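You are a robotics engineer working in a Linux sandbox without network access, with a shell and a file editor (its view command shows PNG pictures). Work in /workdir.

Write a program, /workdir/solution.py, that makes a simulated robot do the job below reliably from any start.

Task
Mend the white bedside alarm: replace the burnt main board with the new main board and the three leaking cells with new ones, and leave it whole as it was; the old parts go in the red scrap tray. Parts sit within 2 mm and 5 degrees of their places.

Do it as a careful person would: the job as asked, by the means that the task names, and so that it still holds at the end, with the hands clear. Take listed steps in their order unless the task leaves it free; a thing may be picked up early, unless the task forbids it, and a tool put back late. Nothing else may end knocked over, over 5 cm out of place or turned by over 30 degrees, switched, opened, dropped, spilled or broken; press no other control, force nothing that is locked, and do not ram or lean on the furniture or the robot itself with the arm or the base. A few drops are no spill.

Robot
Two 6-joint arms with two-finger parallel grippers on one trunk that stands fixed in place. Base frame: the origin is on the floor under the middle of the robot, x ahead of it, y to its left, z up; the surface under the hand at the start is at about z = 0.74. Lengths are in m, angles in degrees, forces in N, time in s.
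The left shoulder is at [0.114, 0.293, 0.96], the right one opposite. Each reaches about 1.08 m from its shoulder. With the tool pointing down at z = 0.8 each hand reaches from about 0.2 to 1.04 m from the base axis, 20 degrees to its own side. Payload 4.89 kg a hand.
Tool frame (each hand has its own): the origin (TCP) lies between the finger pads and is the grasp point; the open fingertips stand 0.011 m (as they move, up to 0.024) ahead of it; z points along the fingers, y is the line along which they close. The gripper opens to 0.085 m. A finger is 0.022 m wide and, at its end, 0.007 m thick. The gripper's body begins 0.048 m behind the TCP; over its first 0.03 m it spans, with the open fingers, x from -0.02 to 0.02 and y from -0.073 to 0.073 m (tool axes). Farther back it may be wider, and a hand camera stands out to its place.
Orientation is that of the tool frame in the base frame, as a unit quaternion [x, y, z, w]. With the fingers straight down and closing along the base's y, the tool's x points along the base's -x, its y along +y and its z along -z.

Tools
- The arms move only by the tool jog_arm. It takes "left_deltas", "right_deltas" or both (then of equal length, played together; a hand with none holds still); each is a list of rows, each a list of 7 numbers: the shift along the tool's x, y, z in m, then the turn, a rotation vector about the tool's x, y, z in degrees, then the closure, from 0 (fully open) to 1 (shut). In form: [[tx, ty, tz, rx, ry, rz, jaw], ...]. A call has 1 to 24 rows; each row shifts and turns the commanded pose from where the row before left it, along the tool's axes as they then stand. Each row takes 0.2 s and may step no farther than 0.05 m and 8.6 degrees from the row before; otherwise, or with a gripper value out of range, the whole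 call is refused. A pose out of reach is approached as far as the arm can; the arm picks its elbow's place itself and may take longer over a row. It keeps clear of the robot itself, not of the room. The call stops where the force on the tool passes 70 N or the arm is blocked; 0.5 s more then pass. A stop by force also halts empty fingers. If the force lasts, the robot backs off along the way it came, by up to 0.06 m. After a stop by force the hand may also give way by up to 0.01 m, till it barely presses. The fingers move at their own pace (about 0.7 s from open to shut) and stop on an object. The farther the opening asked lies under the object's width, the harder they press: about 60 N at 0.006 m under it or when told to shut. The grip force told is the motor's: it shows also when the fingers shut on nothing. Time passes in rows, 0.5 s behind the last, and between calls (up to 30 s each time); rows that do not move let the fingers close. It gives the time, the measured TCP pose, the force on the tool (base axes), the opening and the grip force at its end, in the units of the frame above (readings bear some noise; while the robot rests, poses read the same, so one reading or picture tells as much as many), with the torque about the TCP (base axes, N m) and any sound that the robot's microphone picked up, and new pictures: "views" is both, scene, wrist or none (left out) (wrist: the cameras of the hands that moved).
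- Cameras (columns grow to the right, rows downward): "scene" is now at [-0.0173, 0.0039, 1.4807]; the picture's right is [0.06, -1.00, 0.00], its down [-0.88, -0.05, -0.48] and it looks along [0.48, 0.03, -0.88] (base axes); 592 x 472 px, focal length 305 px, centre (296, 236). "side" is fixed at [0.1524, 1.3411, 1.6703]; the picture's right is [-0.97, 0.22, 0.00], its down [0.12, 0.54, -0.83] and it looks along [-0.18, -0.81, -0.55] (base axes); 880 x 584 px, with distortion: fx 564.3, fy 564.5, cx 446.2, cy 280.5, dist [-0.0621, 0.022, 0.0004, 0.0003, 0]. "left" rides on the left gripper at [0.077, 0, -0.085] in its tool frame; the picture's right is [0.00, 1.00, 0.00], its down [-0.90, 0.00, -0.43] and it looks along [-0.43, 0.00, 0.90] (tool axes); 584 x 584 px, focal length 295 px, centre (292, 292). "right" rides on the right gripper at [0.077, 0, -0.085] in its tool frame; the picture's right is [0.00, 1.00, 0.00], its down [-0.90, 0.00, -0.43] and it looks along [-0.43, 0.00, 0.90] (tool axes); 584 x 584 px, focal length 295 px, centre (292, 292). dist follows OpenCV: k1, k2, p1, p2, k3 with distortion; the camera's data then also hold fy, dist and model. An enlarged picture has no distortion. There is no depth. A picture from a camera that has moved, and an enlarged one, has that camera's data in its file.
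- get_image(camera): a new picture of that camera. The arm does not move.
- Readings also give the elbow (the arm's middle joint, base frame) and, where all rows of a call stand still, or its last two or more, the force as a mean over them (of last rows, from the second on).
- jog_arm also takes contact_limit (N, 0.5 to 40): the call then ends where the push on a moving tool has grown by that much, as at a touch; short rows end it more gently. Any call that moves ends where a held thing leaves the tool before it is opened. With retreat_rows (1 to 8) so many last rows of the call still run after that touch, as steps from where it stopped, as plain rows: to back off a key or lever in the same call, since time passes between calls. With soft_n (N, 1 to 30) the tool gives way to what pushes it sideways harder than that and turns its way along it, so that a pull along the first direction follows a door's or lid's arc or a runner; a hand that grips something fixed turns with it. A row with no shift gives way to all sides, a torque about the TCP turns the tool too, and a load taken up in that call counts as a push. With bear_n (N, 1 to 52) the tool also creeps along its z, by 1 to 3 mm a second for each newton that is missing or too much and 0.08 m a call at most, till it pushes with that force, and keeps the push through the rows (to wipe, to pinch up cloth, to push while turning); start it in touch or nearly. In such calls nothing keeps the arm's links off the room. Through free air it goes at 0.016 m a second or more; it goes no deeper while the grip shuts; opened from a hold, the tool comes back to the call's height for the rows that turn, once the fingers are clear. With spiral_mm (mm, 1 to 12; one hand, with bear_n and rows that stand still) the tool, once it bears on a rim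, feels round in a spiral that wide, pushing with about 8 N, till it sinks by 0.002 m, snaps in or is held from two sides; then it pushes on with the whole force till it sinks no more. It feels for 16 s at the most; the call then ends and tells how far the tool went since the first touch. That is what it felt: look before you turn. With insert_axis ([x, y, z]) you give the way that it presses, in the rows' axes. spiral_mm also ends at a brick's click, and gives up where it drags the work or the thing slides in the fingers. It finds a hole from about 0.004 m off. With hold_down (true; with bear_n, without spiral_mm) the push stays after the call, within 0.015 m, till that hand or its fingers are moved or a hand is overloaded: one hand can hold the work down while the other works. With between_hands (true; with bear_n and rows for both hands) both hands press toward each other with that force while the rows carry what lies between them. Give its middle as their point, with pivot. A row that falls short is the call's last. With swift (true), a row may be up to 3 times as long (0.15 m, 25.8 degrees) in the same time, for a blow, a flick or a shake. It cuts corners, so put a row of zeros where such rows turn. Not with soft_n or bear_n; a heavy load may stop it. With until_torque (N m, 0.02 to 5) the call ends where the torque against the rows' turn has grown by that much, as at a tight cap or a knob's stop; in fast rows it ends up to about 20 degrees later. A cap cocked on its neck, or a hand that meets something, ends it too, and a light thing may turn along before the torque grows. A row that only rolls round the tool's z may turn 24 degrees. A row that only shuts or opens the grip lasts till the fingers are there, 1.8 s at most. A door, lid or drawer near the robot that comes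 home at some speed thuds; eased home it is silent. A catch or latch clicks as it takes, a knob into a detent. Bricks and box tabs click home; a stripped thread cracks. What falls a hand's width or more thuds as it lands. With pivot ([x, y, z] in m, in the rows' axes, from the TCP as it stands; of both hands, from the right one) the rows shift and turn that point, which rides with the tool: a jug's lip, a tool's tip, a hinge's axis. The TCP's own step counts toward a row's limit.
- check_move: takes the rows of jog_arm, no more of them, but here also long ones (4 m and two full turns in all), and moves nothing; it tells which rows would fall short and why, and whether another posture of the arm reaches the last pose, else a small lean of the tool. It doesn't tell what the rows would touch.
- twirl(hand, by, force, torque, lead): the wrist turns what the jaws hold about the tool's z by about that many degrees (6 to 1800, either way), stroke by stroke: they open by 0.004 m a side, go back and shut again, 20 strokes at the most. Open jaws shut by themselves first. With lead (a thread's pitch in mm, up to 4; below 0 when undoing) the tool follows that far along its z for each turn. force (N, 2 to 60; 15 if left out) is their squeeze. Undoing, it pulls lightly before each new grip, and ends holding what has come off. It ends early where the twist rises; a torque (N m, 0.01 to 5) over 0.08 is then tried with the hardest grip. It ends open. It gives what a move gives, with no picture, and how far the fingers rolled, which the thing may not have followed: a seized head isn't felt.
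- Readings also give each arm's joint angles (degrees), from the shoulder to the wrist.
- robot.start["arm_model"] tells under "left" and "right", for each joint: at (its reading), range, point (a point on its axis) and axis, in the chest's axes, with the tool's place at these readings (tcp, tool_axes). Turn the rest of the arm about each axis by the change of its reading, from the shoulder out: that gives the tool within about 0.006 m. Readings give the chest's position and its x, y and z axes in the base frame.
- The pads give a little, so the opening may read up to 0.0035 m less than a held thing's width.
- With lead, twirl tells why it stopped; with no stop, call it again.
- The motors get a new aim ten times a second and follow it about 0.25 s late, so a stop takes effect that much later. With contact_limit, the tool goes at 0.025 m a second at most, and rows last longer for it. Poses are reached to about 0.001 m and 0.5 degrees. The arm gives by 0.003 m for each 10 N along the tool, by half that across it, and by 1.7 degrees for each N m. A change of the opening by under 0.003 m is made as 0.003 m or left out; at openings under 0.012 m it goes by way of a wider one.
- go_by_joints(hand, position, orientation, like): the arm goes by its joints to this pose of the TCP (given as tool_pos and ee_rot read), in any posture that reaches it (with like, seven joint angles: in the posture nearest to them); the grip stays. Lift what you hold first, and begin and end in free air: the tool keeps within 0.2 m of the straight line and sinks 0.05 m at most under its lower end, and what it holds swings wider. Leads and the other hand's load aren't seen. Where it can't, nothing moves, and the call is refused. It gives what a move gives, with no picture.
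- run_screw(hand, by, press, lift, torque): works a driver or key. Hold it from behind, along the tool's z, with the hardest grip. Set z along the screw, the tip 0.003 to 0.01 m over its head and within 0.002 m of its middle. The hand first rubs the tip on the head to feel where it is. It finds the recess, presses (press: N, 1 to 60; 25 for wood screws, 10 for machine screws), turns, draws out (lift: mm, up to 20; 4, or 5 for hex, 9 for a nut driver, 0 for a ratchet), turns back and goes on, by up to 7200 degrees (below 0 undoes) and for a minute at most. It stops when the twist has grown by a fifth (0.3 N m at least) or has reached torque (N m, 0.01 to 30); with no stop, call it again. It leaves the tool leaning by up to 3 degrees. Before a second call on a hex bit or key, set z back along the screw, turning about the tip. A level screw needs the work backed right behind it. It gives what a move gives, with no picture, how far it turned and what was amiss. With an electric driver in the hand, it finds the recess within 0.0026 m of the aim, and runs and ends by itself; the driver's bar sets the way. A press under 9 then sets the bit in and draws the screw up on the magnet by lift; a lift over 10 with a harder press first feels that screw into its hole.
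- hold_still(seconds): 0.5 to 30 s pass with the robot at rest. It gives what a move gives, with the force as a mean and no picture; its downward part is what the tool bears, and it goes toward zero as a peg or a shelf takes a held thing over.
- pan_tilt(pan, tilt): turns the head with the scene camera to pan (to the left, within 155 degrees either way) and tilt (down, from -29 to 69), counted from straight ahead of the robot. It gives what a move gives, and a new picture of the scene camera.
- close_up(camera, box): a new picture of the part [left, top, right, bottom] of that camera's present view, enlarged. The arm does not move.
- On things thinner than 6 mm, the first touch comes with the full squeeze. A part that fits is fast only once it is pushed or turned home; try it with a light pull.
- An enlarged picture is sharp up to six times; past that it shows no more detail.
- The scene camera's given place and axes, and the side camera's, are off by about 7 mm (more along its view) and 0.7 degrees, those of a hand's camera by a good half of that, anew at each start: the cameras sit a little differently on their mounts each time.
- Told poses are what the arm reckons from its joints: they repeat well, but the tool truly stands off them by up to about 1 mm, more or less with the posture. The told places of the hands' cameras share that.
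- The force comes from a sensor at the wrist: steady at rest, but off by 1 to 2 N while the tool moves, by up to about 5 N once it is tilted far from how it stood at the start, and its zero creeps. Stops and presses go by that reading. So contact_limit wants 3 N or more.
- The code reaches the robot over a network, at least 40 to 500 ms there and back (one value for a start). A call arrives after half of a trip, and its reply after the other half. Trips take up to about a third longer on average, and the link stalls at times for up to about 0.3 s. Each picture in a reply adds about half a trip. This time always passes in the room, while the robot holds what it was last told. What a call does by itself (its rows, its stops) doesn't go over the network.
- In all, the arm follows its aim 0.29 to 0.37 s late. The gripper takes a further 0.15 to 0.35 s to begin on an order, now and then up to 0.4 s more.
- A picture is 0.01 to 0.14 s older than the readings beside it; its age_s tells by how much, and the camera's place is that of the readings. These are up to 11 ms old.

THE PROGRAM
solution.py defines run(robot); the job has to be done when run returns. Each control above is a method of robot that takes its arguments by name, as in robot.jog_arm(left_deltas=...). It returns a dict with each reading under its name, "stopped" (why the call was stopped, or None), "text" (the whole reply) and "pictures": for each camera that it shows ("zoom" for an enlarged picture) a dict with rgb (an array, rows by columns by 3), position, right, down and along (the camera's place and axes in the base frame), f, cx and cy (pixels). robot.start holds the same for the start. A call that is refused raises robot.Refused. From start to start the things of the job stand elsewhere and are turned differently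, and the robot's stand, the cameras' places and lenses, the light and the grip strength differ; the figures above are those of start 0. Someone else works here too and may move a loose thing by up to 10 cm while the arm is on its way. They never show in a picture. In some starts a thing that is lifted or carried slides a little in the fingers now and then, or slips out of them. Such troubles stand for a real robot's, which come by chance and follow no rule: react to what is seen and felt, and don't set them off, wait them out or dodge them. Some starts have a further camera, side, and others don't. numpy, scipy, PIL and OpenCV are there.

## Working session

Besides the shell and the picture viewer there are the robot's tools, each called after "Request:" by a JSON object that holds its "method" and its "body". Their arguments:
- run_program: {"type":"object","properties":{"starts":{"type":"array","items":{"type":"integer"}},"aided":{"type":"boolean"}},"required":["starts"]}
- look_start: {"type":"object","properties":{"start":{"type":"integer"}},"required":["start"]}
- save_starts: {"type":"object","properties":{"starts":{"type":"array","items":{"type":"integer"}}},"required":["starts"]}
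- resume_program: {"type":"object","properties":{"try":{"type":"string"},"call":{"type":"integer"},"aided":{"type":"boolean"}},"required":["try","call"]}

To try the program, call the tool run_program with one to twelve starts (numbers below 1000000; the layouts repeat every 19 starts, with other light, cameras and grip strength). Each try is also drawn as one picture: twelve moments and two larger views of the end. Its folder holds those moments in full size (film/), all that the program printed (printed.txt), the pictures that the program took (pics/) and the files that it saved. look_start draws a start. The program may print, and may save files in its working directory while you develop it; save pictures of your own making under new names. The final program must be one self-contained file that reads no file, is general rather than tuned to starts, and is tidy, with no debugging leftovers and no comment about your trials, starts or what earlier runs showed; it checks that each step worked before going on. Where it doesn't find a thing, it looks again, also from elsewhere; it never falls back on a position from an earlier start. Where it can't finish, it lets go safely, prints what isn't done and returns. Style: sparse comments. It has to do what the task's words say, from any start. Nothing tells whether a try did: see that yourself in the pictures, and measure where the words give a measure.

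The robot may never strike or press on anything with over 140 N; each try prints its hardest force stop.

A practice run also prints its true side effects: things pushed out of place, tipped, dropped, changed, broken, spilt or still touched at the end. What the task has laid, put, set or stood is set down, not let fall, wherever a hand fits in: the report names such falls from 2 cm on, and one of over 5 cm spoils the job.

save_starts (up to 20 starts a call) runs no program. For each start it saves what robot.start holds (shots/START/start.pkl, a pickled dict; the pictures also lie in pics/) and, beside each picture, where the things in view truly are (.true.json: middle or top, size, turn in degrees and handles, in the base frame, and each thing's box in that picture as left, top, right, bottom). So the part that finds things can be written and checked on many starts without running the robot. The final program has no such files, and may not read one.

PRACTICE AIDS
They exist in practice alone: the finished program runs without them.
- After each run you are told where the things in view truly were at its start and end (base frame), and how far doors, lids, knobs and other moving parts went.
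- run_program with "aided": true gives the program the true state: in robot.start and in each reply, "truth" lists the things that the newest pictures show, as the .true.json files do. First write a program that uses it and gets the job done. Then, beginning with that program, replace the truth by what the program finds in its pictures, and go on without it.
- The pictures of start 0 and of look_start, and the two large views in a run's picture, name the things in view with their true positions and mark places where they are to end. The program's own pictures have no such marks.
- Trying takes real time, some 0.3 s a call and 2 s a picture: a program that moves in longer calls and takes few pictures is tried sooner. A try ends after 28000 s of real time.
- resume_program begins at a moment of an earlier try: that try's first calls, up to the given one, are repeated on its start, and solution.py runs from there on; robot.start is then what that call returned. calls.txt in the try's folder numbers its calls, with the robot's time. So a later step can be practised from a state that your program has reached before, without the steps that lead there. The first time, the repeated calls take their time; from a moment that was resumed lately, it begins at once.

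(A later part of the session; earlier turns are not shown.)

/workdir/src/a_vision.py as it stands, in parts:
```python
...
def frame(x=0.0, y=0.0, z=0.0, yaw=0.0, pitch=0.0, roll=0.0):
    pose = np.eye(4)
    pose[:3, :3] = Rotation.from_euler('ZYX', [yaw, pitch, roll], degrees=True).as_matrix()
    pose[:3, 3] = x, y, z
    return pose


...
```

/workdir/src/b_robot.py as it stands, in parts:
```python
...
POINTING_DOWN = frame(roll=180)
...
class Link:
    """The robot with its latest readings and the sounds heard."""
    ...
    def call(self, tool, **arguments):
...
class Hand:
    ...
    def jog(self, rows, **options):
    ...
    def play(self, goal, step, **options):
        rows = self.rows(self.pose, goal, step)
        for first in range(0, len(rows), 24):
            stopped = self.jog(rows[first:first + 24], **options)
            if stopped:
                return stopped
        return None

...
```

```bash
            upright = frame(*clock.pose[:2, 3], self.floor + height, 180)
            return (upright @ frame(yaw=turn - hand.arm.roll(upright @ POINTING_DOWN))
                    @ frame(-x, -y) @ POINTING_DOWN)

        for effort in range(4):
            self.travel(hand, standpoint(0, 0.03, 0, 0.2))
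            if not self.match(clock, [hand.photo(clock.outline(0.04))], clock.pose, 0.04, [0]):
                self.find(hand, clock, effort)
                continue
            hand.set_opening(0.016)
            top = clock.pose @ LID_SEAT @ grip_at(0, 0, 0.015, 0.016)
            top = at_height(frame(*top[:2, 3], 0, heading(hand.pose)) @ POINTING_DOWN, top[2, 3])
            self.travel(hand, raised(top, 0.025))
            error = hand.lower(raised(top, -0.012)) - 0.012
            self.travel(hand, raised(top, 0.04))
            hand.set_opening(WIDE)
            if abs(error) > 0.01:
                continue
            if hand is self.right:
                self.floor += error
                clock.pose = at_height(clock.pose, self.floor)
            else:
                hand.bias -= error
            views = []
            for stand in ((75, 0.03, 0, 0.14), (0, 0.05, -0.06, 0.22),
                          (0, 0.02, 0.05, 0.11), (-75, 0.03, 0, 0.14)):
                self.travel(hand, standpoint(*stand))
                views.append(hand.photo(clock.outline(0.015)))
            outline = Shape((0.15, 0.07, 0.041), [rectangle(0.15, 0.07, 0.026),
                                                  rectangle(0.075, 0.055, 0.041, 0.014)], ())
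            pose, _, rough = fit(outline, views, clock.pose, LEVEL, MOUNT_ERROR, reach=0.012)
            views = [view.remounted(rough) for view in views]
            pose, share, fine = fit(CLOSED_CLOCK, views, pose, LEVEL, MOUNT_ERROR, reach=0.001)
            if share > 0.8:
                clock.pose, hand.mount = pose, hand.mount @ rough @ fine
                return
        raise Trouble(f'the {hand.name} camera cannot be calibrated')

    # Room on the mat

    def clutter(self, part, pose, points):
        """How much of the ground under these points of a pose is taken; over 1 by a part."""
        points = apply(pose, points)
        origin, bare = self.bare_mat
        i, j = np.clip(((points[:, :2] - origin) / 0.002).astype(int), 0, len(bare) - 1).T
        taken = ~inside(self.mat, MAT.box, points, -0.004)
        for other in self.others(part):
            taken |= inside(other.pose, other.shape.box, points, 0.01)
        return taken.any() + taken.mean() + np.mean(bare[i, j] < 0.5)

    def free_place(self, part, shunned=()):
        """A bare place on the mat for the held part, out of the left hand's way."""
        hand, (a, b) = self.right, part.room
        points, now = patch(-a, a, -b, b, step=0.006), hand.pose @ hand.held
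        costs = []
        for x, y, _ in patch(-0.28, 0.28, -0.12, 0.12, step=0.02):
            for yaw in (heading(self.clock.pose), heading(self.mat), heading(self.mat) - 90):
                pose = frame(*apply(self.mat, [x, y, part.rest]), yaw)
                if all(apart(pose, place)[0] > 0.04 for place in shunned):
                    in_way = inside(self.clock.pose, LEFT_HAND_ROOM, apply(pose, 0.8 * points)).mean()
                    cost = 20 * (self.clutter(part, pose, points) + in_way) + apart(pose, now)[0]
                    costs.append((cost + 0.001 * abs(wrap(yaw - heading(now))), pose))
        for _, pose in sorted(costs, key=lambda entry: entry[0]):
            if hand.arm.reaches(pose @ inv(hand.held), 5):
                return pose
        raise Trouble(f'there is no place for the {part.name}')

    def left_has_room(self, pose, margin=0):
        ground = apply(pose, patch(*LEFT_HAND_ROOM[:, 0], -0.06, 0.06, step=0.01))
        wrist = apply(inv(self.mat) @ pose @ HOLD, [0, 0, -0.3])
        return (wrist[1] < 0.3
                and not any(inside(o.pose, o.shape.box, ground).any() for o in self.others(self.clock))
                and all(self.left.arm.reaches(pose @ grip, margin) for grip in (HOLD, PINCH)))

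    def make_room(self):
        """Turns or shifts the clock a little if the left hand cannot get at it."""
        clock = self.clock
        if self.left_has_room(clock.pose):
            return False
        points = patch(-0.08, 0.08, -0.05, 0.05, step=0.01)
        moves = lattice(np.arange(-3, 4) * 0.025, np.arange(-3, 4) * 0.025, np.arange(-6, 7) * 8.0)
        for x, y, turn in sorted(moves, key=lambda move: np.hypot(*move[:2]) + abs(move[2]) / 700):
            way = [clock.pose @ frame(t * x, t * y, 0, t * turn) for t in (0.5, 1)]
            if all(self.clutter(clock, pose, points) < 1 for pose in way) and self.left_has_room(way[1], 4):
                start = clock.pose
                self.left_away()
                self.transfer(clock, lambda shunned: way[1])
                self.clock_moved = self.clock_moved @ inv(start) @ way[1]
                return True
        raise Trouble('the left hand has no room at the clock')

    # Taking and putting

    def take(self, part, pose, grip, slack):
        """Goes down to a grip and shuts the fingers; False if something is in the way."""
        hand = self.right
        goal = hand.arm.within_roll(pose)
        hand.set_opening(grip.opening)
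        self.travel(hand, self.over(goal))
        gap = hand.lower(goal)
        if gap < slack:
            hand.move(raised(goal, gap + 0.0005 if gap > 0.0005 else 0), 0.004, 0.0005)
            if hand.squeeze(grip.width):
                held = inv(hand.pose) @ part.pose
                held[1, 3] = 0
                hand.part, hand.held, part.width, part.loose = part, held, grip.width, False
                return True
            hand.set_opening(grip.opening)
        self.travel(hand, self.over(goal))
        return False

    def measure_loose(self, part):
        """The full pose of a loose part, from a picture from its side and one from its grip."""
        hand, cell = self.right, isinstance(part.shape, Cylinder)
        for _ in range(4):
            side = self.locate(hand, part, lambda pose: self.over(
                levelled(pose) @ frame(-0.04, 0.045) @ part.grips[0].pose))
            self.travel(hand, self.over(part.pose @ part.grips[0].pose))
            views = [side, hand.photo(part.outline(0.014))]
            if part is self.clock:
                fits = [fit(part.shape, views, part.pose, reach=0.0012)]
            else:
                sight = part.pose[:3, 3] - side.pose[:3, 3]
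                fits = [fit(part.shape, views, frame(*sight * rise / sight[2]) @ part.pose @ frame(pitch=pitch),
                            LYING_CELL if cell else LYING)
                        for rise in np.arange(-0.012, 0.013, 0.006) for pitch in (0, -22, 22)]
            pose, share, _ = max(fits, key=lambda found: found[1])
            if share > GOOD_FIT:
                part.pose = pose
                return
        raise Trouble(f'the {part.name} cannot be measured')

    def crowded(self, part, grip):
        """Whether the open fingers would come down on another part."""
        reach = grip.opening / 2 + 0.008
        fingers = np.vstack([patch(-0.012, 0.012, y, y + 0.008, step=0.003) for y in (-reach, reach - 0.008)])
        fingers = apply(part.pose @ grip.pose, fingers)
        return any(inside(other.pose, other.shape.box, fingers).any() for other in self.others(part)
                   if other is not self.tray)

    def pick_up(self, part):
        self.left_away()
        self.right.set_opening(part.grips[0].opening)
        tried = []
        for _ in range(len(part.grips) + 2):
            before = part.pose
            self.measure_loose(part)
            if apart(before, part.pose)[0] > 0.005 or len(tried) == len(part.grips):
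                tried = []
            grip = min((g for g in part.grips if g not in tried), key=lambda g: self.crowded(part, g))
            tried.append(grip)
            pose, slack = part.pose, 0.0025
            if isinstance(part.shape, Cylinder):
                pose, slack = levelled(pose), slack + 0.008 * abs(pose[2, 0])
            if self.take(part, pose @ grip.pose, grip, slack):
                self.travel(self.right, self.carrying(self.right.pose @ self.right.held))
                return
        raise Trouble(f'the {part.name} cannot be gripped')

    def let_go(self, opening):
        hand = self.right
        hand.part.pose = hand.pose @ hand.held
        hand.part = None
        hand.set_opening(opening)
        self.travel(hand, self.over(hand.pose))

    def set_down(self, pose):
        """Lowers the held part to a pose and lets go; False if it meets something early."""
        hand, part = self.right, self.right.part
        self.travel(hand, self.carrying(pose))
        if hand.lower(raised(pose @ inv(hand.held), -0.006)) > 0.013:
            self.travel(hand, self.carrying(pose))
            return False
        self.let_go(min(WIDE, part.width + 0.007))
        part.pose, part.loose = pose, True
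        return True

    def transfer(self, part, place):
        """Brings a part to a place, picking it up again if it slips on the way."""
        shunned = []
        for _ in range(6):
            try:
                if self.right.part is not part:
                    self.pick_up(part)
                pose = place(shunned)
                if self.set_down(pose):
                    return
                shunned.append(pose)
            except Slipped:
                self.dropped(part)
        raise Trouble(f'the {part.name} cannot be set down')

    def dropped(self, part):
        part.pose, part.loose = at_height(levelled(part.pose), self.floor + part.rest), True
        self.right.set_opening(part.grips[0].opening)
        self.travel(self.right, self.over(self.right.pose))

    def park(self, part):
        self.left_away()
        self.transfer(part, lambda shunned: self.free_place(part, shunned))

    def scrap(self, part):
        self.transfer(part, lambda shunned: self.tray_place(part, shunned))
        self.tray_used.append(apply(inv(self.tray.pose), part.pose[:3, 3]))
        part.loose = False

    def tray_place(self, part, shunned):
        """A free place on the tray's floor, with the hand's camera away from the left hand."""
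        def turned(pose):
            yaw = heading(pose) + 90
            yaw += 180 * round((heading(self.clock.pose) - yaw) / 180)
            return frame(*pose[:3, 3], yaw)

        if apply(inv(self.clock.pose), self.tray.pose[:3, 3])[0] < 0.05:
            self.left_away()
        self.locate(self.right, self.tray, lambda pose: self.carrying(turned(pose) @ frame(-0.03)))
        used = self.tray_used + [apply(inv(self.tray.pose), pose[:3, 3]) for pose in shunned]
        xs = (0.046, 0.01, -0.02, -0.046) if part is self.old_board else (-0.056, -0.03, -0.004, 0.022, 0.05)
        spots = [np.array([x, y, 0.004 + part.rest]) for y in (0, 0.025, -0.025) for x in xs]
        spot = max(spots, key=lambda s: min([0.02] + [norm((s - u)[:2]) for u in used]))
        return turned(self.tray.pose @ frame(*spot))

    # Taking apart

    def hold_clock(self, how):
        """The left hand takes the grille end: the whole clock, or the front case alone."""
        left, clock = self.left, self.clock
        if self.left_at == how:
            return
        grip = HOLD if how == 'hold' else PINCH
        standpoint = self.over(HOLD) if how == 'hold' else grip_at(-0.01, 0, 0.09, WIDE, yaw=180)
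        for _ in range(4):
            self.left_away()
            self.make_room()
            self.right_aside()
            self.locate(left, clock, lambda pose: pose @ (raised(HOLD, 0.06) if how == 'hold' else standpoint))
            if not self.left_has_room(clock.pose, -2):
                continue
            goal = clock.pose @ grip
            self.travel(left, self.over(goal))
            if left.lower(raised(goal, 0.001)) < 0.002:
                left.move(goal, 0.004, 0.0003)
                if left.squeeze(0.07):
                    self.left_at = how
                    if how == 'hold':
                        left.shift(-HOLD_PRELOAD)
                    return
        raise Trouble('the left hand cannot hold the clock')

    def pull_out(self, part, seat, grip, how='hold'):
        """Pulls a part out of its seat while the left hand holds the clock."""
        hand, clock = self.right, self.clock
        for _ in range(4):
            self.hold_clock(how)
            hand.set_opening(grip.opening)
            self.locate(hand, clock, lambda pose: self.over(pose @ seat @ grip.pose))
            part.pose = clock.pose @ seat
            if self.left_at and self.take(part, part.pose @ grip.pose, grip, 0.002):
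                zero = hand.push
                self.link.heard = ''
                try:
                    hand.play(raised(hand.pose, 0.022), 0.003)
                except Slipped:
                    self.dropped(part)
                    if 'pop' in self.link.heard:
                        return
                    part.loose = False
                else:
                    if 'pop' in self.link.heard or (abs(hand.push - zero) < 3 and self.left.width > 0.066):
                        return
                    hand.lower(part.pose @ grip.pose)
                    self.let_go(grip.opening)
            self.right_aside()
            self.left_away()
        raise Trouble(f'the {part.name} does not come out')

    def take_off_lid(self):
        self.pull_out(self.lid, LID_SEAT, LID_GRIPS[0])
        self.clock.shape = OPEN_BAY
        self.park(self.lid)

    def scrap_cell(self, n):
        self.pull_out(self.old_cells[n], CELL_SEATS[n], CELL_PULL)
        self.scrap(self.old_cells[n])

    def take_off_shell(self):
        self.pull_out(self.shell, SHELL_SEAT, SHELL_PULL, 'pinch')
        self.clock.shape = CASE
        self.park(self.shell)

    def scrap_board(self):
        self.pull_out(self.old_board, BOARD_SEAT, BOARD_PULL)
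        self.scrap(self.old_board)

    # Putting together

    def measure_held(self):
        """Measures how the part sits in the fingers; False if it cannot go in like that."""
        hand, part = self.right, self.right.part
        part.pose = hand.pose @ hand.held
        view = hand.photo(part.outline(0.008))
        view.blinds.pop()
        free = IN_HAND * ([1, 1, 1, 0, 1, 1] if part.shape is NEW_CELL else 1)
        fits = [fit(part.shape, [view], part.pose @ frame(x, 0, z), free, reach=0.002)
                for x in (0, -0.003, 0.003, -0.006, 0.006) for z in (0, -0.003)]
        pose, share, _ = max(fits, key=lambda found: round(found[1], 2))
        if share < GOOD_FIT:
            return False
        hand.held = inv(hand.pose) @ pose
        wrong = inv(part.grips[0].pose) @ inv(hand.held)
        along = 0.002 if part.shape is NEW_CELL else 0.012
        return abs(wrong[0, 3]) < along and abs(wrong[2, 3]) < 0.003 and apart(wrong, np.eye(4))[1] < 8

    def press_home(self, goal, lead, rim):
        """Sets the held part on its seat and presses till it snaps in."""
        hand = self.right
        hand.move(raised(goal, lead), 0.008, 0.0002)
        zero = hand.push
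        self.link.heard = ''
        if hand.lower(goal) > rim:
            return False
        for _ in range(20):
            if 'snap' in self.link.heard or hand.push - zero > 45:
                break
            hand.shift(-0.0015)
        snapped = 'snap' in self.link.heard
        hand.unload(zero)
        return snapped

    def put_in(self, part, seat, lead, rim, stand_off):
        """Fetches a part and fits it. It is clear of the seat at the height lead, and has
        missed if it touches above the height rim. From stand_off the clock can be seen."""
        hand, clock = self.right, self.clock
        for _ in range(7):
            try:
                if hand.part is not part:
                    self.pick_up(part)
                if abs(hand.held[0, 0]) > 0.98:
                    self.locate(hand, clock, lambda pose: self.carrying(pose @ stand_off @ seat))
                    self.travel(hand, self.carrying(clock.pose @ seat))
                if abs(hand.held[0, 0]) <= 0.98 or not self.measure_held():
                    self.park(part)
                elif self.press_home(clock.pose @ seat @ inv(hand.held), lead, rim):
                    self.let_go(min(WIDE, part.width + 0.006))
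                    return
            except Slipped:
                self.dropped(part)
        raise Trouble(f'the {part.name} does not go in')

    def fit_board(self):
        self.put_in(self.new_board, BOARD_SEAT, 0.009, 0.006, np.eye(4))

    def fit_shell(self):
        self.put_in(self.shell, SHELL_SEAT, 0.009, 0.005, frame(y=-0.085))
        self.clock.shape = OPEN_BAY

    def fit_cell(self, n):
        self.put_in(self.new_cells[n], CELL_SEATS[n], 0.012, 0.008, np.eye(4))

    def fit_lid(self):
        self.put_in(self.lid, LID_SEAT, 0.015, 0.010, frame(y=-0.06))
        self.clock.shape = CLOSED_CLOCK

    def finish(self):
        clock = self.clock
        self.locate(self.right, clock, lambda pose: pose @ grip_at(-0.02, 0, 0.1, WIDE))
        if apart(self.clock_moved, np.eye(4))[0] + apart(self.clock_moved, np.eye(4))[1] > 0:
            home = clock.pose @ inv(self.clock_moved)
            self.transfer(clock, lambda shunned: home)

    def steps(self):
        cells = range(3)
        return ([('find the parts', self.survey), ('take off the lid', self.take_off_lid)]
                + [(f'scrap old cell {n + 1}', partial(self.scrap_cell, n)) for n in cells]
                + [('take off the back shell', self.take_off_shell),
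                   ('scrap the burnt board', self.scrap_board),
                   ('fit the new board', self.fit_board), ('fit the back shell', self.fit_shell)]
                + [(f'fit new cell {n + 1}', partial(self.fit_cell, n)) for n in cells]
                + [('fit the lid', self.fit_lid), ('check the clock', self.finish)])

    def withdraw(self):
        """Sets down what is held and takes both hands clear."""
        hand = self.right

        def put_down():
            if hand.part:
                hand.lower(at_height(hand.pose, self.floor))
                self.let_go(min(WIDE, hand.part.width + 0.007))

        for action in (lambda: hand.part and self.park(hand.part), put_down, self.left_away,
                       lambda: self.travel(hand, hand.rest)):
            try:
                action()
            except Trouble as trouble:
                print('While withdrawing:', trouble)


def run(robot):
    repair = Repair(robot)
    steps = repair.steps()
    try:
        while steps:
            steps[0][1]()
            steps.pop(0)
        print('The clock is mended.')
    except Trouble as trouble:
        print(f'Stopped because {trouble}. Not done:', ', '.join(name for name, _ in steps))
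    repair.withdraw()
E
sed -i 's/^import itertools$/import itertools\nfrom functools import partial/' src/a_vision.py
cat > dev/hook.py <<'E'


# ---- DEV HOOK (not part of the final program)
import time as _time, pickle as _pickle
_L = {'link': None, 'truth': [], 'depth': 0, 'n': 0}
def _p(T): return '(%.4f %.4f %.4f y%.1f p%.1f)' % (*T[:3, 3], heading(T), -np.degrees(np.arcsin(np.clip(T[2, 0], -1, 1))))
def _log(*a):
    k = _L['link']; print('%4d %6.1f' % (_L['n'], k.last['t'] if k else 0), ' ' * _L['depth'], *a)
def _name(shape): return next((k for k, v in globals().items() if v is shape), 'shape')
_call = Link.call
def _c(self, tool, **a):
    _L['link'] = self; r = _call(self, tool, **a); _L['n'] += 1
    if r.get('truth'): _L['truth'] = r['truth']
    h = [x for x in r['text'].splitlines() if 'heard' in x]
    if h or r.get('stopped'): _log('!', h or '', (r.get('stopped') or '')[:150])
    return r
Link.call = _c
def _near(P):
    ts = [t for t in _L['truth'] if any(k in t['name'] for k in ('cell', 'clock', 'main', 'lid', 'red scrap'))]
    if not ts: return ''
    t = min(ts, key=lambda t: norm(np.array(t.get('centre') or t['top']) - P[:3, 3] - [0, 0, .005]))
    return '~ %s %s %s %s' % (t['name'], t.get('centre') or t['top'], t.get('yaw'), t.get('tilt'))
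_search, _fit = search, fit
def search(shape, views, guess, radius, turn=180):
    r = _search(shape, views, guess, radius, turn); _log('search', _name(shape), 'r', radius, _p(r[0]), '%.2f' % r[1]); return r
_fits = []
def fit(shape, views, pose, *a, **k):
    r = _fit(shape, views, pose, *a, **k); _fits.append((shape, r)); return r
def _flush():
    if _fits:
        s, r = max(_fits, key=lambda f: f[1][1]); _log('fit', _name(s), _p(r[0]), ' '.join('%.2f' % f[1][1] for f in _fits), _near(r[0])); _fits.clear()
def _wrap(cls, name, after=None, enter=True):
    f = getattr(cls, name)
    def g(self, *a, **k):
        _flush()
        if enter: _log('>', name, *[x.name if hasattr(x, 'name') else x for x in a if hasattr(x, 'name') or isinstance(x, (str, int))])
        _L['depth'] += 1
        try: r = f(self, *a, **k)
        except Trouble as e: _log('EXC', name, e); raise
        finally: _flush(); _L['depth'] -= 1
        if after: _log('=', name, after(self, r, *a))
        return r
    setattr(cls, name, g)
def _h(h): return '%s %s F%s w%.4f' % (h.name, _p(h.pose), h.reading('force'), h.width)
for _n in ('survey', 'find', 'pick_up', 'pull_out', 'put_in', 'park', 'scrap', 'dropped', 'finish', 'hold_clock'): _wrap(Repair, _n)
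_wrap(Repair, 'spot', lambda s, r, h, p: '%s %s %s' % (h.name, p.name, r is not None), False)
_wrap(Repair, 'measure_loose', lambda s, r, p: _p(p.pose), False)
_wrap(Repair, 'calibrate', lambda s, r, h: 'floor %.4f bias %.4f mount %s %s clock %s' % (s.floor, h.bias, (h.mount[:3, 3] * 1e3).round(2), Rotation.from_matrix(h.mount[:3, :3]).as_rotvec(degrees=True).round(2), _p(s.clock.pose)))
_wrap(Repair, 'measure_held', lambda s, r: '%s wrong %s' % (r, _p(inv(s.right.part.grips[0].pose) @ inv(s.right.held))), False)
_wrap(Repair, 'press_home', lambda s, r, g, *a: '%s off %s' % (r, ((s.right.pose - g)[:3, 3] * 1e3).round(1)), False)
_wrap(Repair, 'free_place', lambda s, r, *a: _p(r), False)
_wrap(Repair, 'make_room', lambda s, r: r, False)
_wrap(Hand, 'lower', lambda s, r, g, *a: 'gap %.1f side %s %s' % (r * 1e3, ((s.pose - g)[:2, 3] * 1e3).round(1), _h(s)), False)
_wrap(Hand, 'squeeze', lambda s, r, w: '%s %s' % (r, _h(s)), False)
_wrap(Hand, 'shift', lambda s, r, u: '%.1f z%.4f F%s' % (u * 1e3, s.pose[2, 3], s.reading('force')), False)
E
cat > dev/build.py <<'E'
import sys
s=''.join(open('/workdir/src/'+f).read() for f in ('a_vision.py','b_robot.py','c_job.py'))
for f in sys.argv[1:]: s+=open('/workdir/dev/'+f+'.py').read()
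open('/workdir/solution.py','w').write(s); compile(s,'solution.py','exec'); print(len(s.splitlines()),'lines')
E
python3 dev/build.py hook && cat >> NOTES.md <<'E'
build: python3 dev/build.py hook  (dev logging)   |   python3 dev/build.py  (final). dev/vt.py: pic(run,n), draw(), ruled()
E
```

```text
1348 lines
```

Request:
{"method": "run_program", "body": {"starts": [1], "aided": true}}

```text
start 1: the program ran to its end; ended at 501 s after 277 calls; force stops 0; side effects: none; picture: runs/015_start1/film.png
truly, at the start (base frame, m): clock front case middle [0.413, 0.158, 0.759], turned -134.0 degrees; new main board middle [0.34, -0.017, 0.764], turned -90.0 degrees; clock back shell middle [0.411, 0.159, 0.775], turned -134.0 degrees; new cell middle [0.283, 0.007, 0.756], turned 2.0 degrees; new cell middle [0.232, -0.16, 0.745], turned -164.0 degrees; new cell middle [0.432, -0.248, 0.745], turned 157.0 degrees; battery bay lid middle [0.402, 0.149, 0.785], turned -134.0 degrees; red scrap tray top [0.49, -0.082, 0.755], turned -90.0 degrees; scrap tray middle [0.49, -0.082, 0.764], turned -90.0 degrees; teal t-shirt middle [0.594, 0.637, 0.776], its own corners (two of the hem, then the upper outer ends) [[0.539, 0.592, 0.741], [0.576, 0.708, 0.741], [0.517, 0.637, 0.744], [0.618, 0.557, 0.741]], the middle of its top edge [0.553, 0.557, 0.762], 14% lying open; leaflet middle [0.783, 0.143, 0.873], turned -95.0 degrees; project board middle [0.415, 0.123, 0.75], turned -90.0 degrees; folded grey t-shirt middle [0.664, -0.441, 0.769], turned -89.0 degrees; folded grey t-shirt middle [0.681, -0.436, 0.749], turned -91.0 degrees; banana plug middle [0.454, 0.748, 0.746], turned 180.0 degrees
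truly, at the end (base frame, m): clock front case middle [0.41, 0.159, 0.759], turned -156.0 degrees; new main board middle [0.429, 0.17, 0.767], turned -156.0 degrees; clock back shell middle [0.474, 0.356, 0.765], turned -89.0 degrees; new cell middle [0.283, 0.007, 0.756], turned 2.0 degrees; new cell middle [0.232, -0.16, 0.745], turned -164.0 degrees; new cell middle [0.432, -0.248, 0.745], turned 157.0 degrees; battery bay lid middle [0.346, 0.295, 0.758], turned -133.0 degrees; burnt main board middle [0.489, -0.127, 0.76], turned 179.0 degrees; leaking cell middle [0.489, -0.078, 0.76], turned -89.0 degrees; leaking cell middle [0.489, -0.05, 0.76], turned -89.0 degrees; leaking cell middle [0.489, -0.024, 0.76], turned -90.0 degrees; red scrap tray top [0.49, -0.082, 0.755], turned -90.0 degrees; banana plug middle [0.416, -0.502, 0.746], turned 0.0 degrees; banana plug middle [0.454, -0.502, 0.746], turned 0.0 degrees; banana plug middle [0.374, -0.502, 0.746], turned 0.0 degrees; banana plug middle [0.336, -0.502, 0.746], turned 0.0 degrees
 much as was asked; the commanded pose now lies on the row's line, as far along as 
 240  443.4   = lower gap 10.5 side [-0.2 -0.2] right (0.4797 -0.1265 0.7805 y179.0 p11.9) F[0.4, -0.2, 0.9] w0.0339
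 243  447.9  > put_in new board
 243  447.9   > pick_up new board
 246  453.2      search NEW_BOARD r 0.018 (0.3405 -0.0171 0.7590 y-88.8 p0.0) 0.77
 246  453.2     = spot right new board True
 248  455.0     fit NEW_BOARD (0.3401 -0.0171 0.7595 y-90.0 p2.0) 0.57 0.63 0.59 1.00 0.68 1.00 1.00 0.68 1.00 1.00 0.51 1.00 0.99 0.44 0.49 ~ new main board [0.34, -0.017, 0.764] -90.0 0
 248  455.0    = measure_loose (0.3401 -0.0171 0.7595 y-90.0 p2.0)
 250  460.4    = lower gap 0.0 side [ 0.9 -0.3] right (0.3410 -0.0181 0.7806 y-90.3 p1.9) F[0.2, 0.8, 0.7] w0.0441
 255  466.6    = squeeze True right (0.3405 -0.0180 0.7809 y-90.2 p1.8) F[0.4, 0.8, 0.6] w0.0339
 258  470.6    search CASE r 0.015 (0.4079 0.1602 0.7512 y-155.3 p0.0) 0.41
 258  470.6    fit CASE (0.4078 0.1598 0.7512 y-155.8 p-0.0) 0.83 ~ clock front case [0.411, 0.159, 0.759] -156.0 0
 258  470.6   = spot right clock True
 259  470.6    fit NEW_BOARD (0.4289 0.1696 0.7887 y-155.5 p-1.3) 0.85 0.75 0.64 0.85 0.69 0.62 0.77 0.70 0.53 0.55 ~ new main board [0.43, 0.17, 0.793] -156.0 2
 259  470.6   = measure_held True wrong (0.0005 0.0006 0.0006 y0.4 p-1.2)
 264  478.8     !  stopped in row 3 (right hand): the force on the tool changed by as much as was asked; the commanded pose now lies on the row's line, as far along as t
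 264  478.8    = lower gap 2.5 side [-0.1  0.1] right (0.4274 0.1694 0.7852 y-155.8 p0.7) F[0.6, 0.4, 2.1] w0.0339
 265  480.2    = shift -1.5 z0.7850 F[0.3, 0.4, 4.8]
 266  481.7    = shift -1.5 z0.7849 F[0.1, 0.8, 6.5]
 267  483.2    = shift -1.5 z0.7849 F[-0.7, 0.6, 8.5]
 268  484.7    = shift -1.5 z0.7846 F[-1.8, -1.6, 13.5]
 269  486.1     ! ['heard: snap'] 
 269  486.1    = shift -1.5 z0.7838 F[-2.8, -1.6, 13.4]
 270  487.6    = shift 3.9 z0.7839 F[-0.9, 0.8, 6.4]
 271  489.0    = shift 1.8 z0.7840 F[0.1, 0.0, 3.2]
 272  490.6    = shift 0.9 z0.7843 F[0.4, 0.2, 1.2]
 272  490.6   = press_home True off [0.3 0.  1.6]
 275  494.6  > put_in back shell
 275  494.6   > pick_up back shell
 276  496.4     EXC measure_loose a place is out of reach
 276  496.4    EXC pick_up a place is out of reach
 276  496.4   EXC put_in a place is out of reach
Stopped because a place is out of reach. Not done: fit the back shell, fit new cell 1, fit new cell 2, fit new cell 3, fit the lid, check the clock
```

```bash
cd /workdir && cut -c1-190 runs/015_start1/printed.txt | sed 's/stopped in row.*asked.*/touch/' | head -135
```

```text
   0    0.0  > survey
   3    6.6   search MAT r 0.3 (0.4150 0.1250 0.7510 y-88.8 p0.0) 0.32
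   6    6.6   search CLOSED_CLOCK r 0.36 (0.4129 0.1519 0.7510 y-133.8 p0.0) 0.79
   6    6.6   search TRAY r 0.36 (0.4852 -0.0831 0.7510 y-88.8 p0.0) 0.83
   6    6.6   search NEW_BOARD r 0.36 (0.3414 -0.0206 0.7590 y-88.8 p0.0) 0.83
   6    6.6   search NEW_CELL r 0.5 (0.2326 -0.1582 0.7540 y-70.8 p0.0) 0.66
   6    6.6   search NEW_CELL r 0.5 (0.4262 -0.2430 0.7540 y73.2 p-0.0) 0.52
   6    6.6   search NEW_CELL r 0.5 (0.2886 0.0034 0.7540 y-88.8 p0.0) 0.49
   6    6.6   > calibrate right
   9   24.6    search CLOSED_CLOCK r 0.04 (0.4137 0.1583 0.7510 y-133.8 p0.0) 0.81
  12   31.8     !  touch
  12   31.8    = lower gap 12.2 side [ 0.2 -0.3] right (0.4042 0.1479 0.8169 y-133.2 p-0.3) F[-0.1, -0.2, 1.3] w0.0159
  23   47.2    fit CLOSED_CLOCK (0.4112 0.1596 0.7512 y-133.4 p-0.0) 0.92 0.93 ~ clock front case [0.413, 0.158, 0.759] -134.0 0
  23   47.2   = calibrate floor 0.7512 bias 0.0000 mount [ 1.15 -0.53 -7.28] [-0.24  0.28 -0.15] clock (0.4112 0.1596 0.7512 y-133.4 p-0.0)
  23   47.2   search CLOSED_CLOCK r 0.05 (0.4128 0.1521 0.7512 y-133.4 p0.0) 0.79
  25   53.4   > calibrate left
  27   56.7    search CLOSED_CLOCK r 0.04 (0.4120 0.1596 0.7512 y-134.2 p0.0) 0.91
  30   64.0     !  touch
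  30   64.0    = lower gap 11.3 side [ 0.3 -0.2] left (0.4025 0.1494 0.8162 y161.2 p0.3) F[0.6, -0.3, 1.0] w0.0157
  41   79.6    fit CLOSED_CLOCK (0.4102 0.1592 0.7512 y-133.5 p-0.0) 0.91 0.93 ~ clock front case [0.413, 0.158, 0.759] -134.0 0
  41   79.6   = calibrate floor 0.7512 bias 0.0007 mount [-1.6  -0.74 -2.45] [ 0.14  0.24 -0.22] clock (0.4102 0.1592 0.7512 y-133.5 p-0.0)
  42   83.4  > pull_out lid
  42   83.4   > hold_clock hold
  42   83.4    = make_room False
  45   88.1     search CLOSED_CLOCK r 0.015 (0.4102 0.1592 0.7512 y-133.5 p0.0) 0.64
  45   88.1     fit CLOSED_CLOCK (0.4105 0.1591 0.7512 y-133.6 p-0.0) 1.00 ~ clock front case [0.413, 0.158, 0.759] -134.0 0
  45   88.1    = spot left clock True
  47   93.9    = lower gap 0.2 side [-0.1  0. ] left (0.4568 0.2079 0.7736 y-133.6 p-59.9) F[1.8, -0.3, 2.0] w0.0853
  52   99.9    = squeeze True left (0.4570 0.2081 0.7726 y-133.7 p-59.8) F[1.9, 0.0, 2.0] w0.0699
  53  101.4    = shift -8.0 z0.7722 F[-0.8, -1.2, 32.6]
  56  107.8    search CLOSED_CLOCK r 0.015 (0.4113 0.1599 0.7512 y-132.8 p0.0) 0.78
  56  107.8    fit CLOSED_CLOCK (0.4115 0.1598 0.7512 y-133.2 p-0.0) 0.95 ~ clock front case [0.413, 0.158, 0.759] -133.0 0
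  56  107.8   = spot right clock True
  57  112.7   = lower gap 0.2 side [0.4 0.1] right (0.4023 0.1497 0.8017 y-133.5 p0.4) F[0.3, 0.3, 0.3] w0.0705
  62  118.9   = squeeze True right (0.4019 0.1499 0.8021 y-133.5 p-0.2) F[1.5, -1.2, 0.9] w0.0551
  63  121.4   ! ['heard: pop'] 
  63  121.4  > park lid
  64  122.9   = shift 8.0 z0.7726 F[3.0, 0.7, 3.6]
  67  129.7   = free_place (0.3453 0.2952 0.7512 y-133.2 p0.0)
  69  135.6    !  touch
  69  135.6   = lower gap 5.9 side [-0.1  0.2] right (0.3453 0.2957 0.7760 y-133.5 p0.0) F[0.5, 0.3, 0.8] w0.0551
  72  140.7  > pull_out old cell 1
  72  140.7   > hold_clock hold
  72  140.7    = make_room False
  75  147.7     search OPEN_BAY r 0.015 (0.4099 0.1590 0.7512 y-133.2 p0.0) 0.64
  75  147.7     fit OPEN_BAY (0.4098 0.1590 0.7512 y-133.4 p-0.0) 0.96 ~ clock front case [0.412, 0.158, 0.759] -133.0 0
  75  147.7    = spot left clock True
  77  153.2    = lower gap 0.9 side [0.1 0.1] left (0.4561 0.2080 0.7743 y-132.8 p-60.4) F[1.8, -0.4, 1.8] w0.0853
  82  159.2    = squeeze True left (0.4552 0.2082 0.7726 y-133.9 p-59.9) F[2.2, 0.0, 2.3] w0.0699
  83  160.7    = shift -8.0 z0.7721 F[-1.2, -1.6, 32.4]
  86  165.8    search OPEN_BAY r 0.015 (0.4106 0.1606 0.7512 y-132.6 p0.0) 0.59
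  86  165.8    fit OPEN_BAY (0.4105 0.1602 0.7512 y-132.8 p-0.0) 1.00 ~ clock front case [0.412, 0.158, 0.759] -133.0 0
  86  165.8   = spot right clock True
  88  171.5   = lower gap -0.6 side [ 0.1 -0.3] right (0.3824 0.1294 0.8037 y137.1 p-0.1) F[-0.1, 0.0, 0.8] w0.0157
  93  177.4   = squeeze True right (0.3825 0.1302 0.8039 y137.2 p-0.4) F[-0.1, 0.5, 1.4] w0.0104
  94  179.9   ! ['heard: pop'] 
  94  179.9  > scrap old cell 1
  96  182.3    search TRAY r 0.015 (0.4884 -0.0804 0.7510 y-90.0 p0.0) 0.50
  96  182.3   = spot right scrap tray True
  98  187.7    !  touch
  98  187.7   = lower gap 7.0 side [ 0.7 -0.3] right (0.4889 -0.0281 0.7809 y179.8 p-0.2) F[-0.3, -0.1, 1.0] w0.0104
 101  191.8  > pull_out old cell 2
 101  191.8   > hold_clock hold
 104  194.9    search OPEN_BAY r 0.015 (0.4105 0.1594 0.7512 y-132.8 p0.0) 0.57
 104  194.9    fit OPEN_BAY (0.4108 0.1597 0.7512 y-133.0 p-0.0) 0.99 ~ clock front case [0.412, 0.158, 0.759] -133.0 0
 104  194.9   = spot right clock True
 105  199.5   = lower gap 0.6 side [ 0.  -0.4] right (0.3988 0.1465 0.8049 y137.3 p-0.3) F[-0.3, -0.1, 0.4] w0.0177
 110  205.6   = squeeze True right (0.3988 0.1469 0.8053 y136.7 p0.1) F[-0.1, 0.1, -0.3] w0.0104
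 111  208.0   ! ['heard: pop'] 
 111  208.0  > scrap old cell 2
 113  210.3    search TRAY r 0.015 (0.4892 -0.0796 0.7510 y-89.4 p0.0) 0.54
 113  210.3   = spot right scrap tray True
 115  215.8    !  touch
 115  215.8   = lower gap 5.6 side [-0.2  0.3] right (0.4887 -0.0530 0.7809 y-179.6 p0.3) F[-0.1, 0.0, 0.2] w0.0104
 118  219.9  > pull_out old cell 3
 118  219.9   > hold_clock hold
 121  223.7    search OPEN_BAY r 0.015 (0.4100 0.1597 0.7512 y-133.0 p0.0) 0.53
 121  223.7    fit OPEN_BAY (0.4108 0.1595 0.7512 y-133.0 p-0.0) 1.00 ~ clock front case [0.412, 0.158, 0.759] -133.0 0
 121  223.7   = spot right clock True
 122  228.3   = lower gap -0.6 side [ 0.4 -0.7] right (0.4156 0.1635 0.8037 y137.4 p-0.1) F[-0.6, -0.1, 1.0] w0.0148
 127  234.0   = squeeze True right (0.4153 0.1640 0.8052 y136.9 p0.3) F[0.8, 0.1, 2.3] w0.0104
 128  236.4   ! ['heard: pop'] 
 128  236.4  > scrap old cell 3
 130  238.7    search TRAY r 0.015 (0.4892 -0.0820 0.7510 y-89.4 p0.0) 0.54
 130  238.7   = spot right scrap tray True
 132  244.1    !  touch
 132  244.1   = lower gap 5.9 side [-0.  1.] right (0.4894 -0.0807 0.7811 y-179.6 p0.2) F[0.0, 0.2, 1.5] w0.0104
 135  248.1  > pull_out back shell pinch
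 135  248.1   > hold_clock pinch
 136  249.6    = shift 8.0 z0.7798 F[1.9, -0.3, -0.3]
 139  256.7    = make_room False
 142  263.5     search OPEN_BAY r 0.015 (0.4108 0.1603 0.7512 y-133.0 p0.0) 0.92
 142  263.5     fit OPEN_BAY (0.4105 0.1602 0.7512 y-132.9 p-0.0) 0.99 ~ clock front case [0.413, 0.159, 0.759] -133.0 0
 142  263.5    = spot left clock True
 144  269.8    = lower gap -0.6 side [-0.1  0.4] left (0.4714 0.2263 0.7721 y47.3 p27.1) F[1.0, 0.2, 1.5] w0.0853
 149  275.7    = squeeze True left (0.4707 0.2260 0.7721 y47.2 p27.0) F[0.9, -0.3, 0.9] w0.0699
 152  280.3    search OPEN_BAY r 0.015 (0.4113 0.1618 0.7512 y-132.9 p0.0) 0.48
 152  280.3    fit OPEN_BAY (0.4110 0.1610 0.7512 y-132.2 p-0.0) 1.00 ~ clock front case [0.412, 0.16, 0.759] -132.0 0
 152  280.3   = spot right clock True
 153  285.2   = lower gap -0.7 side [1.2 0.6] right (0.4507 0.2041 0.7874 y-132.4 p27.1) F[-0.8, -1.1, -0.2] w0.0847
 158  291.2   = squeeze True right (0.4491 0.2032 0.7890 y-132.3 p27.1) F[-1.4, -2.1, 0.1] w0.0699
 160  295.3   = lower gap 7.8 side [0.7 0.6] right (0.4502 0.2041 0.7959 y-132.5 p27.5) F[3.2, -2.1, -10.2] w0.0699
 168  311.8   > hold_clock pinch
 168  311.8    = make_room False
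 170  316.2     search OPEN_BAY r 0.015 (0.4102 0.1594 0.7512 y-132.2 p0.0) 0.91
 170  316.2     fit OPEN_BAY (0.4098 0.1593 0.7512 y-132.5 p-0.0) 1.00 ~ clock front case [0.412, 0.158, 0.759] -133.0 0
 170  316.2    = spot left clock True
 172  322.6    = lower gap -0.7 side [-0.7 -0.1] left (0.4697 0.2253 0.7720 y47.6 p26.9) F[1.5, 0.0, 1.2] w0.0853
 177  328.5    = squeeze True left (0.4694 0.2257 0.7722 y47.4 p27.2) F[0.8, 0.4, 1.6] w0.0699
 179  331.2    search OPEN_BAY r 0.015 (0.4098 0.1601 0.7512 y-132.5 p0.0) 0.48
 179  331.2    fit OPEN_BAY (0.4100 0.1599 0.7512 y-132.1 p-0.0) 1.00 ~ clock front case [0.411, 0.159, 0.759] -132.0 0
 179  331.2   = spot right clock True
 180  335.9   = lower gap -0.3 side [-0.4 -0.2] right (0.4481 0.2023 0.7878 y-132.4 p27.3) F[-1.0, -0.9, 0.6] w0.0847
 183  339.7   = squeeze True right (0.4485 0.2027 0.7883 y-132.3 p26.6) F[-2.8, 0.5, 0.0] w0.0699
 184  343.1   ! ['heard: pop'] 
 184  343.1  > park back shell
 187  351.1   = free_place (0.4733 0.3559 0.7512 y-88.8 p0.0)
 190  359.1    !  touch
 190  359.1   = lower gap 7.7 side [0.4 0. ] right (0.4727 0.4134 0.7800 y-88.9 p26.7) F[-1.0, 0.0, 0.6] w0.0699
 193  363.5  > pull_out burnt board
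 193  363.5   > hold_clock hold
 193  363.5     > pick_up clock
 196  367.8        search CASE r 0.015 (0.4092 0.1591 0.7512 y-132.1 p0.0) 0.53
 196  367.8        fit CASE (0.4095 0.1590 0.7512 y-132.0 p-0.0) 0.73 ~ clock front case [0.411, 0.158, 0.759] -132.0 0
 196  367.8       = spot right clock True
 198  370.4       fit CASE (0.4093 0.1591 0.7512 y-131.9 p-0.0) 0.84 ~ clock front case [0.411, 0.158, 0.759] -132.0 0
 198  370.4      = measure_loose (0.4093 0.1591 0.7512 y-131.9 p-0.0)
 199  374.6      = lower gap 0.7 side [-1.3  0.4] right (0.3786 0.1267 0.7724 y-132.0 p-0.1) F[0.0, 0.6, 0.4] w0.0847
 204  381.0      = squeeze True right (0.3801 0.1254 0.7727 y-131.9 p0.7) F[0.7, 1.1, 0.4] w0.0699
 207  385.1      !  touch
 207  385.1     = lower gap 6.1 side [-0.6  0.3] right (0.3687 0.1422 0.7728 y-156.2 p0.9) F[0.8, 0.6, 1.1] w0.0699
 210  389.4    = make_room True
 213  395.3     search CASE r 0.015 (0.4092 0.1599 0.7512 y-156.1 p0.0) 0.52
 213  395.3     fit CASE (0.4096 0.1603 0.7512 y-156.0 p-0.0) 0.91 ~ clock front case [0.411, 0.159, 0.759] -156.0 0
 213  395.3    = spot left clock True
```

View /workdir/runs/015_start1/film.png

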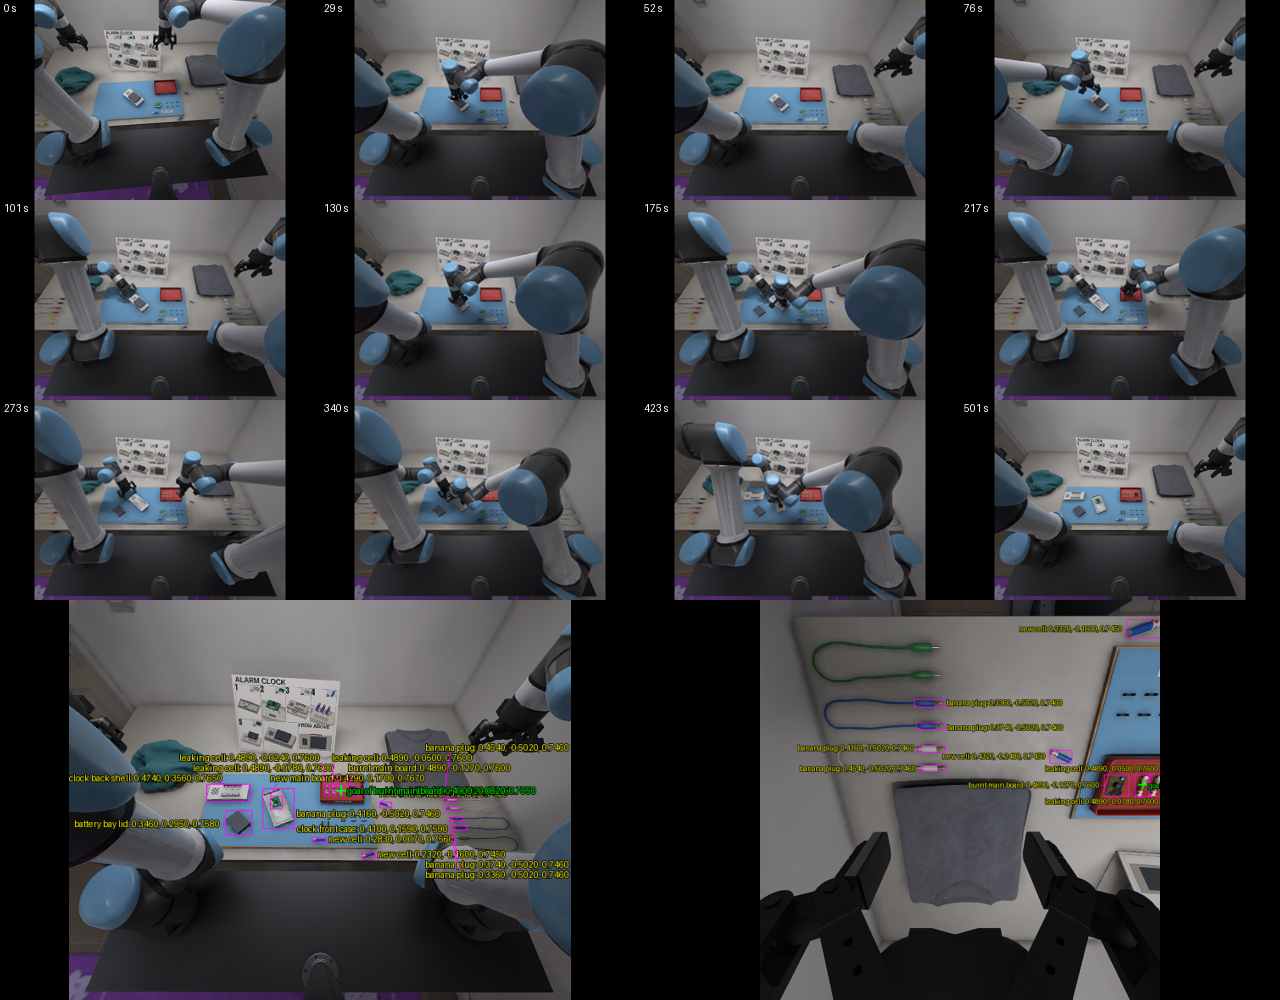

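```bash
cd /workdir && cat > dev/x1.py <<'E'

def run(robot):
    link = Link(robot); h = Hand(link, 'right', None)
    G = frame(0.42, 0.12, 0.86, -100) @ POINTING_DOWN
    h.play(G, 0.04)
    def rel(A): 
        d = inv(A) @ h.pose; return '%s %s' % ((d[:3, 3] * 1e3).round(1), Rotation.from_matrix(d[:3, :3]).as_rotvec(degrees=True).round(2))
    print('arrive', rel(G))
    for i in range(2): link.call('hold_still', seconds=0.5); print('still', rel(G))
    for i in range(3): h.jog([[0] * 6]); print('zero', rel(G))
    for ax, st in ((0, 0.0003), (1, 0.0003), (2, 0.0003), (5, 0.2)):
        A = h.pose
        for k, s in enumerate([1] * 5 + [-1] * 7 + [1] * 2):
            row = [0] * 6; row[ax] = s * st; h.jog([row]); print('ax', ax, s, rel(A), link.last['right_joint angles'] if k in (0, 4, 11) else '')
    A = h.pose
    for s in (1, -1, 1, -1, 1, -1):
        h.jog([[0, 0, s * 0.004, 0, 0, 0]] * 3); print('z12', s, rel(A))
    for s in (1, 1, 1, 1, -1, -1, -1, -1):
        h.jog([[0, 0, s * 0.004, 0, 0, 0]], contact_limit=4); print('z4 touch', s, rel(A))
E
python3 dev/build.py x1
```

```text
1312 lines
```

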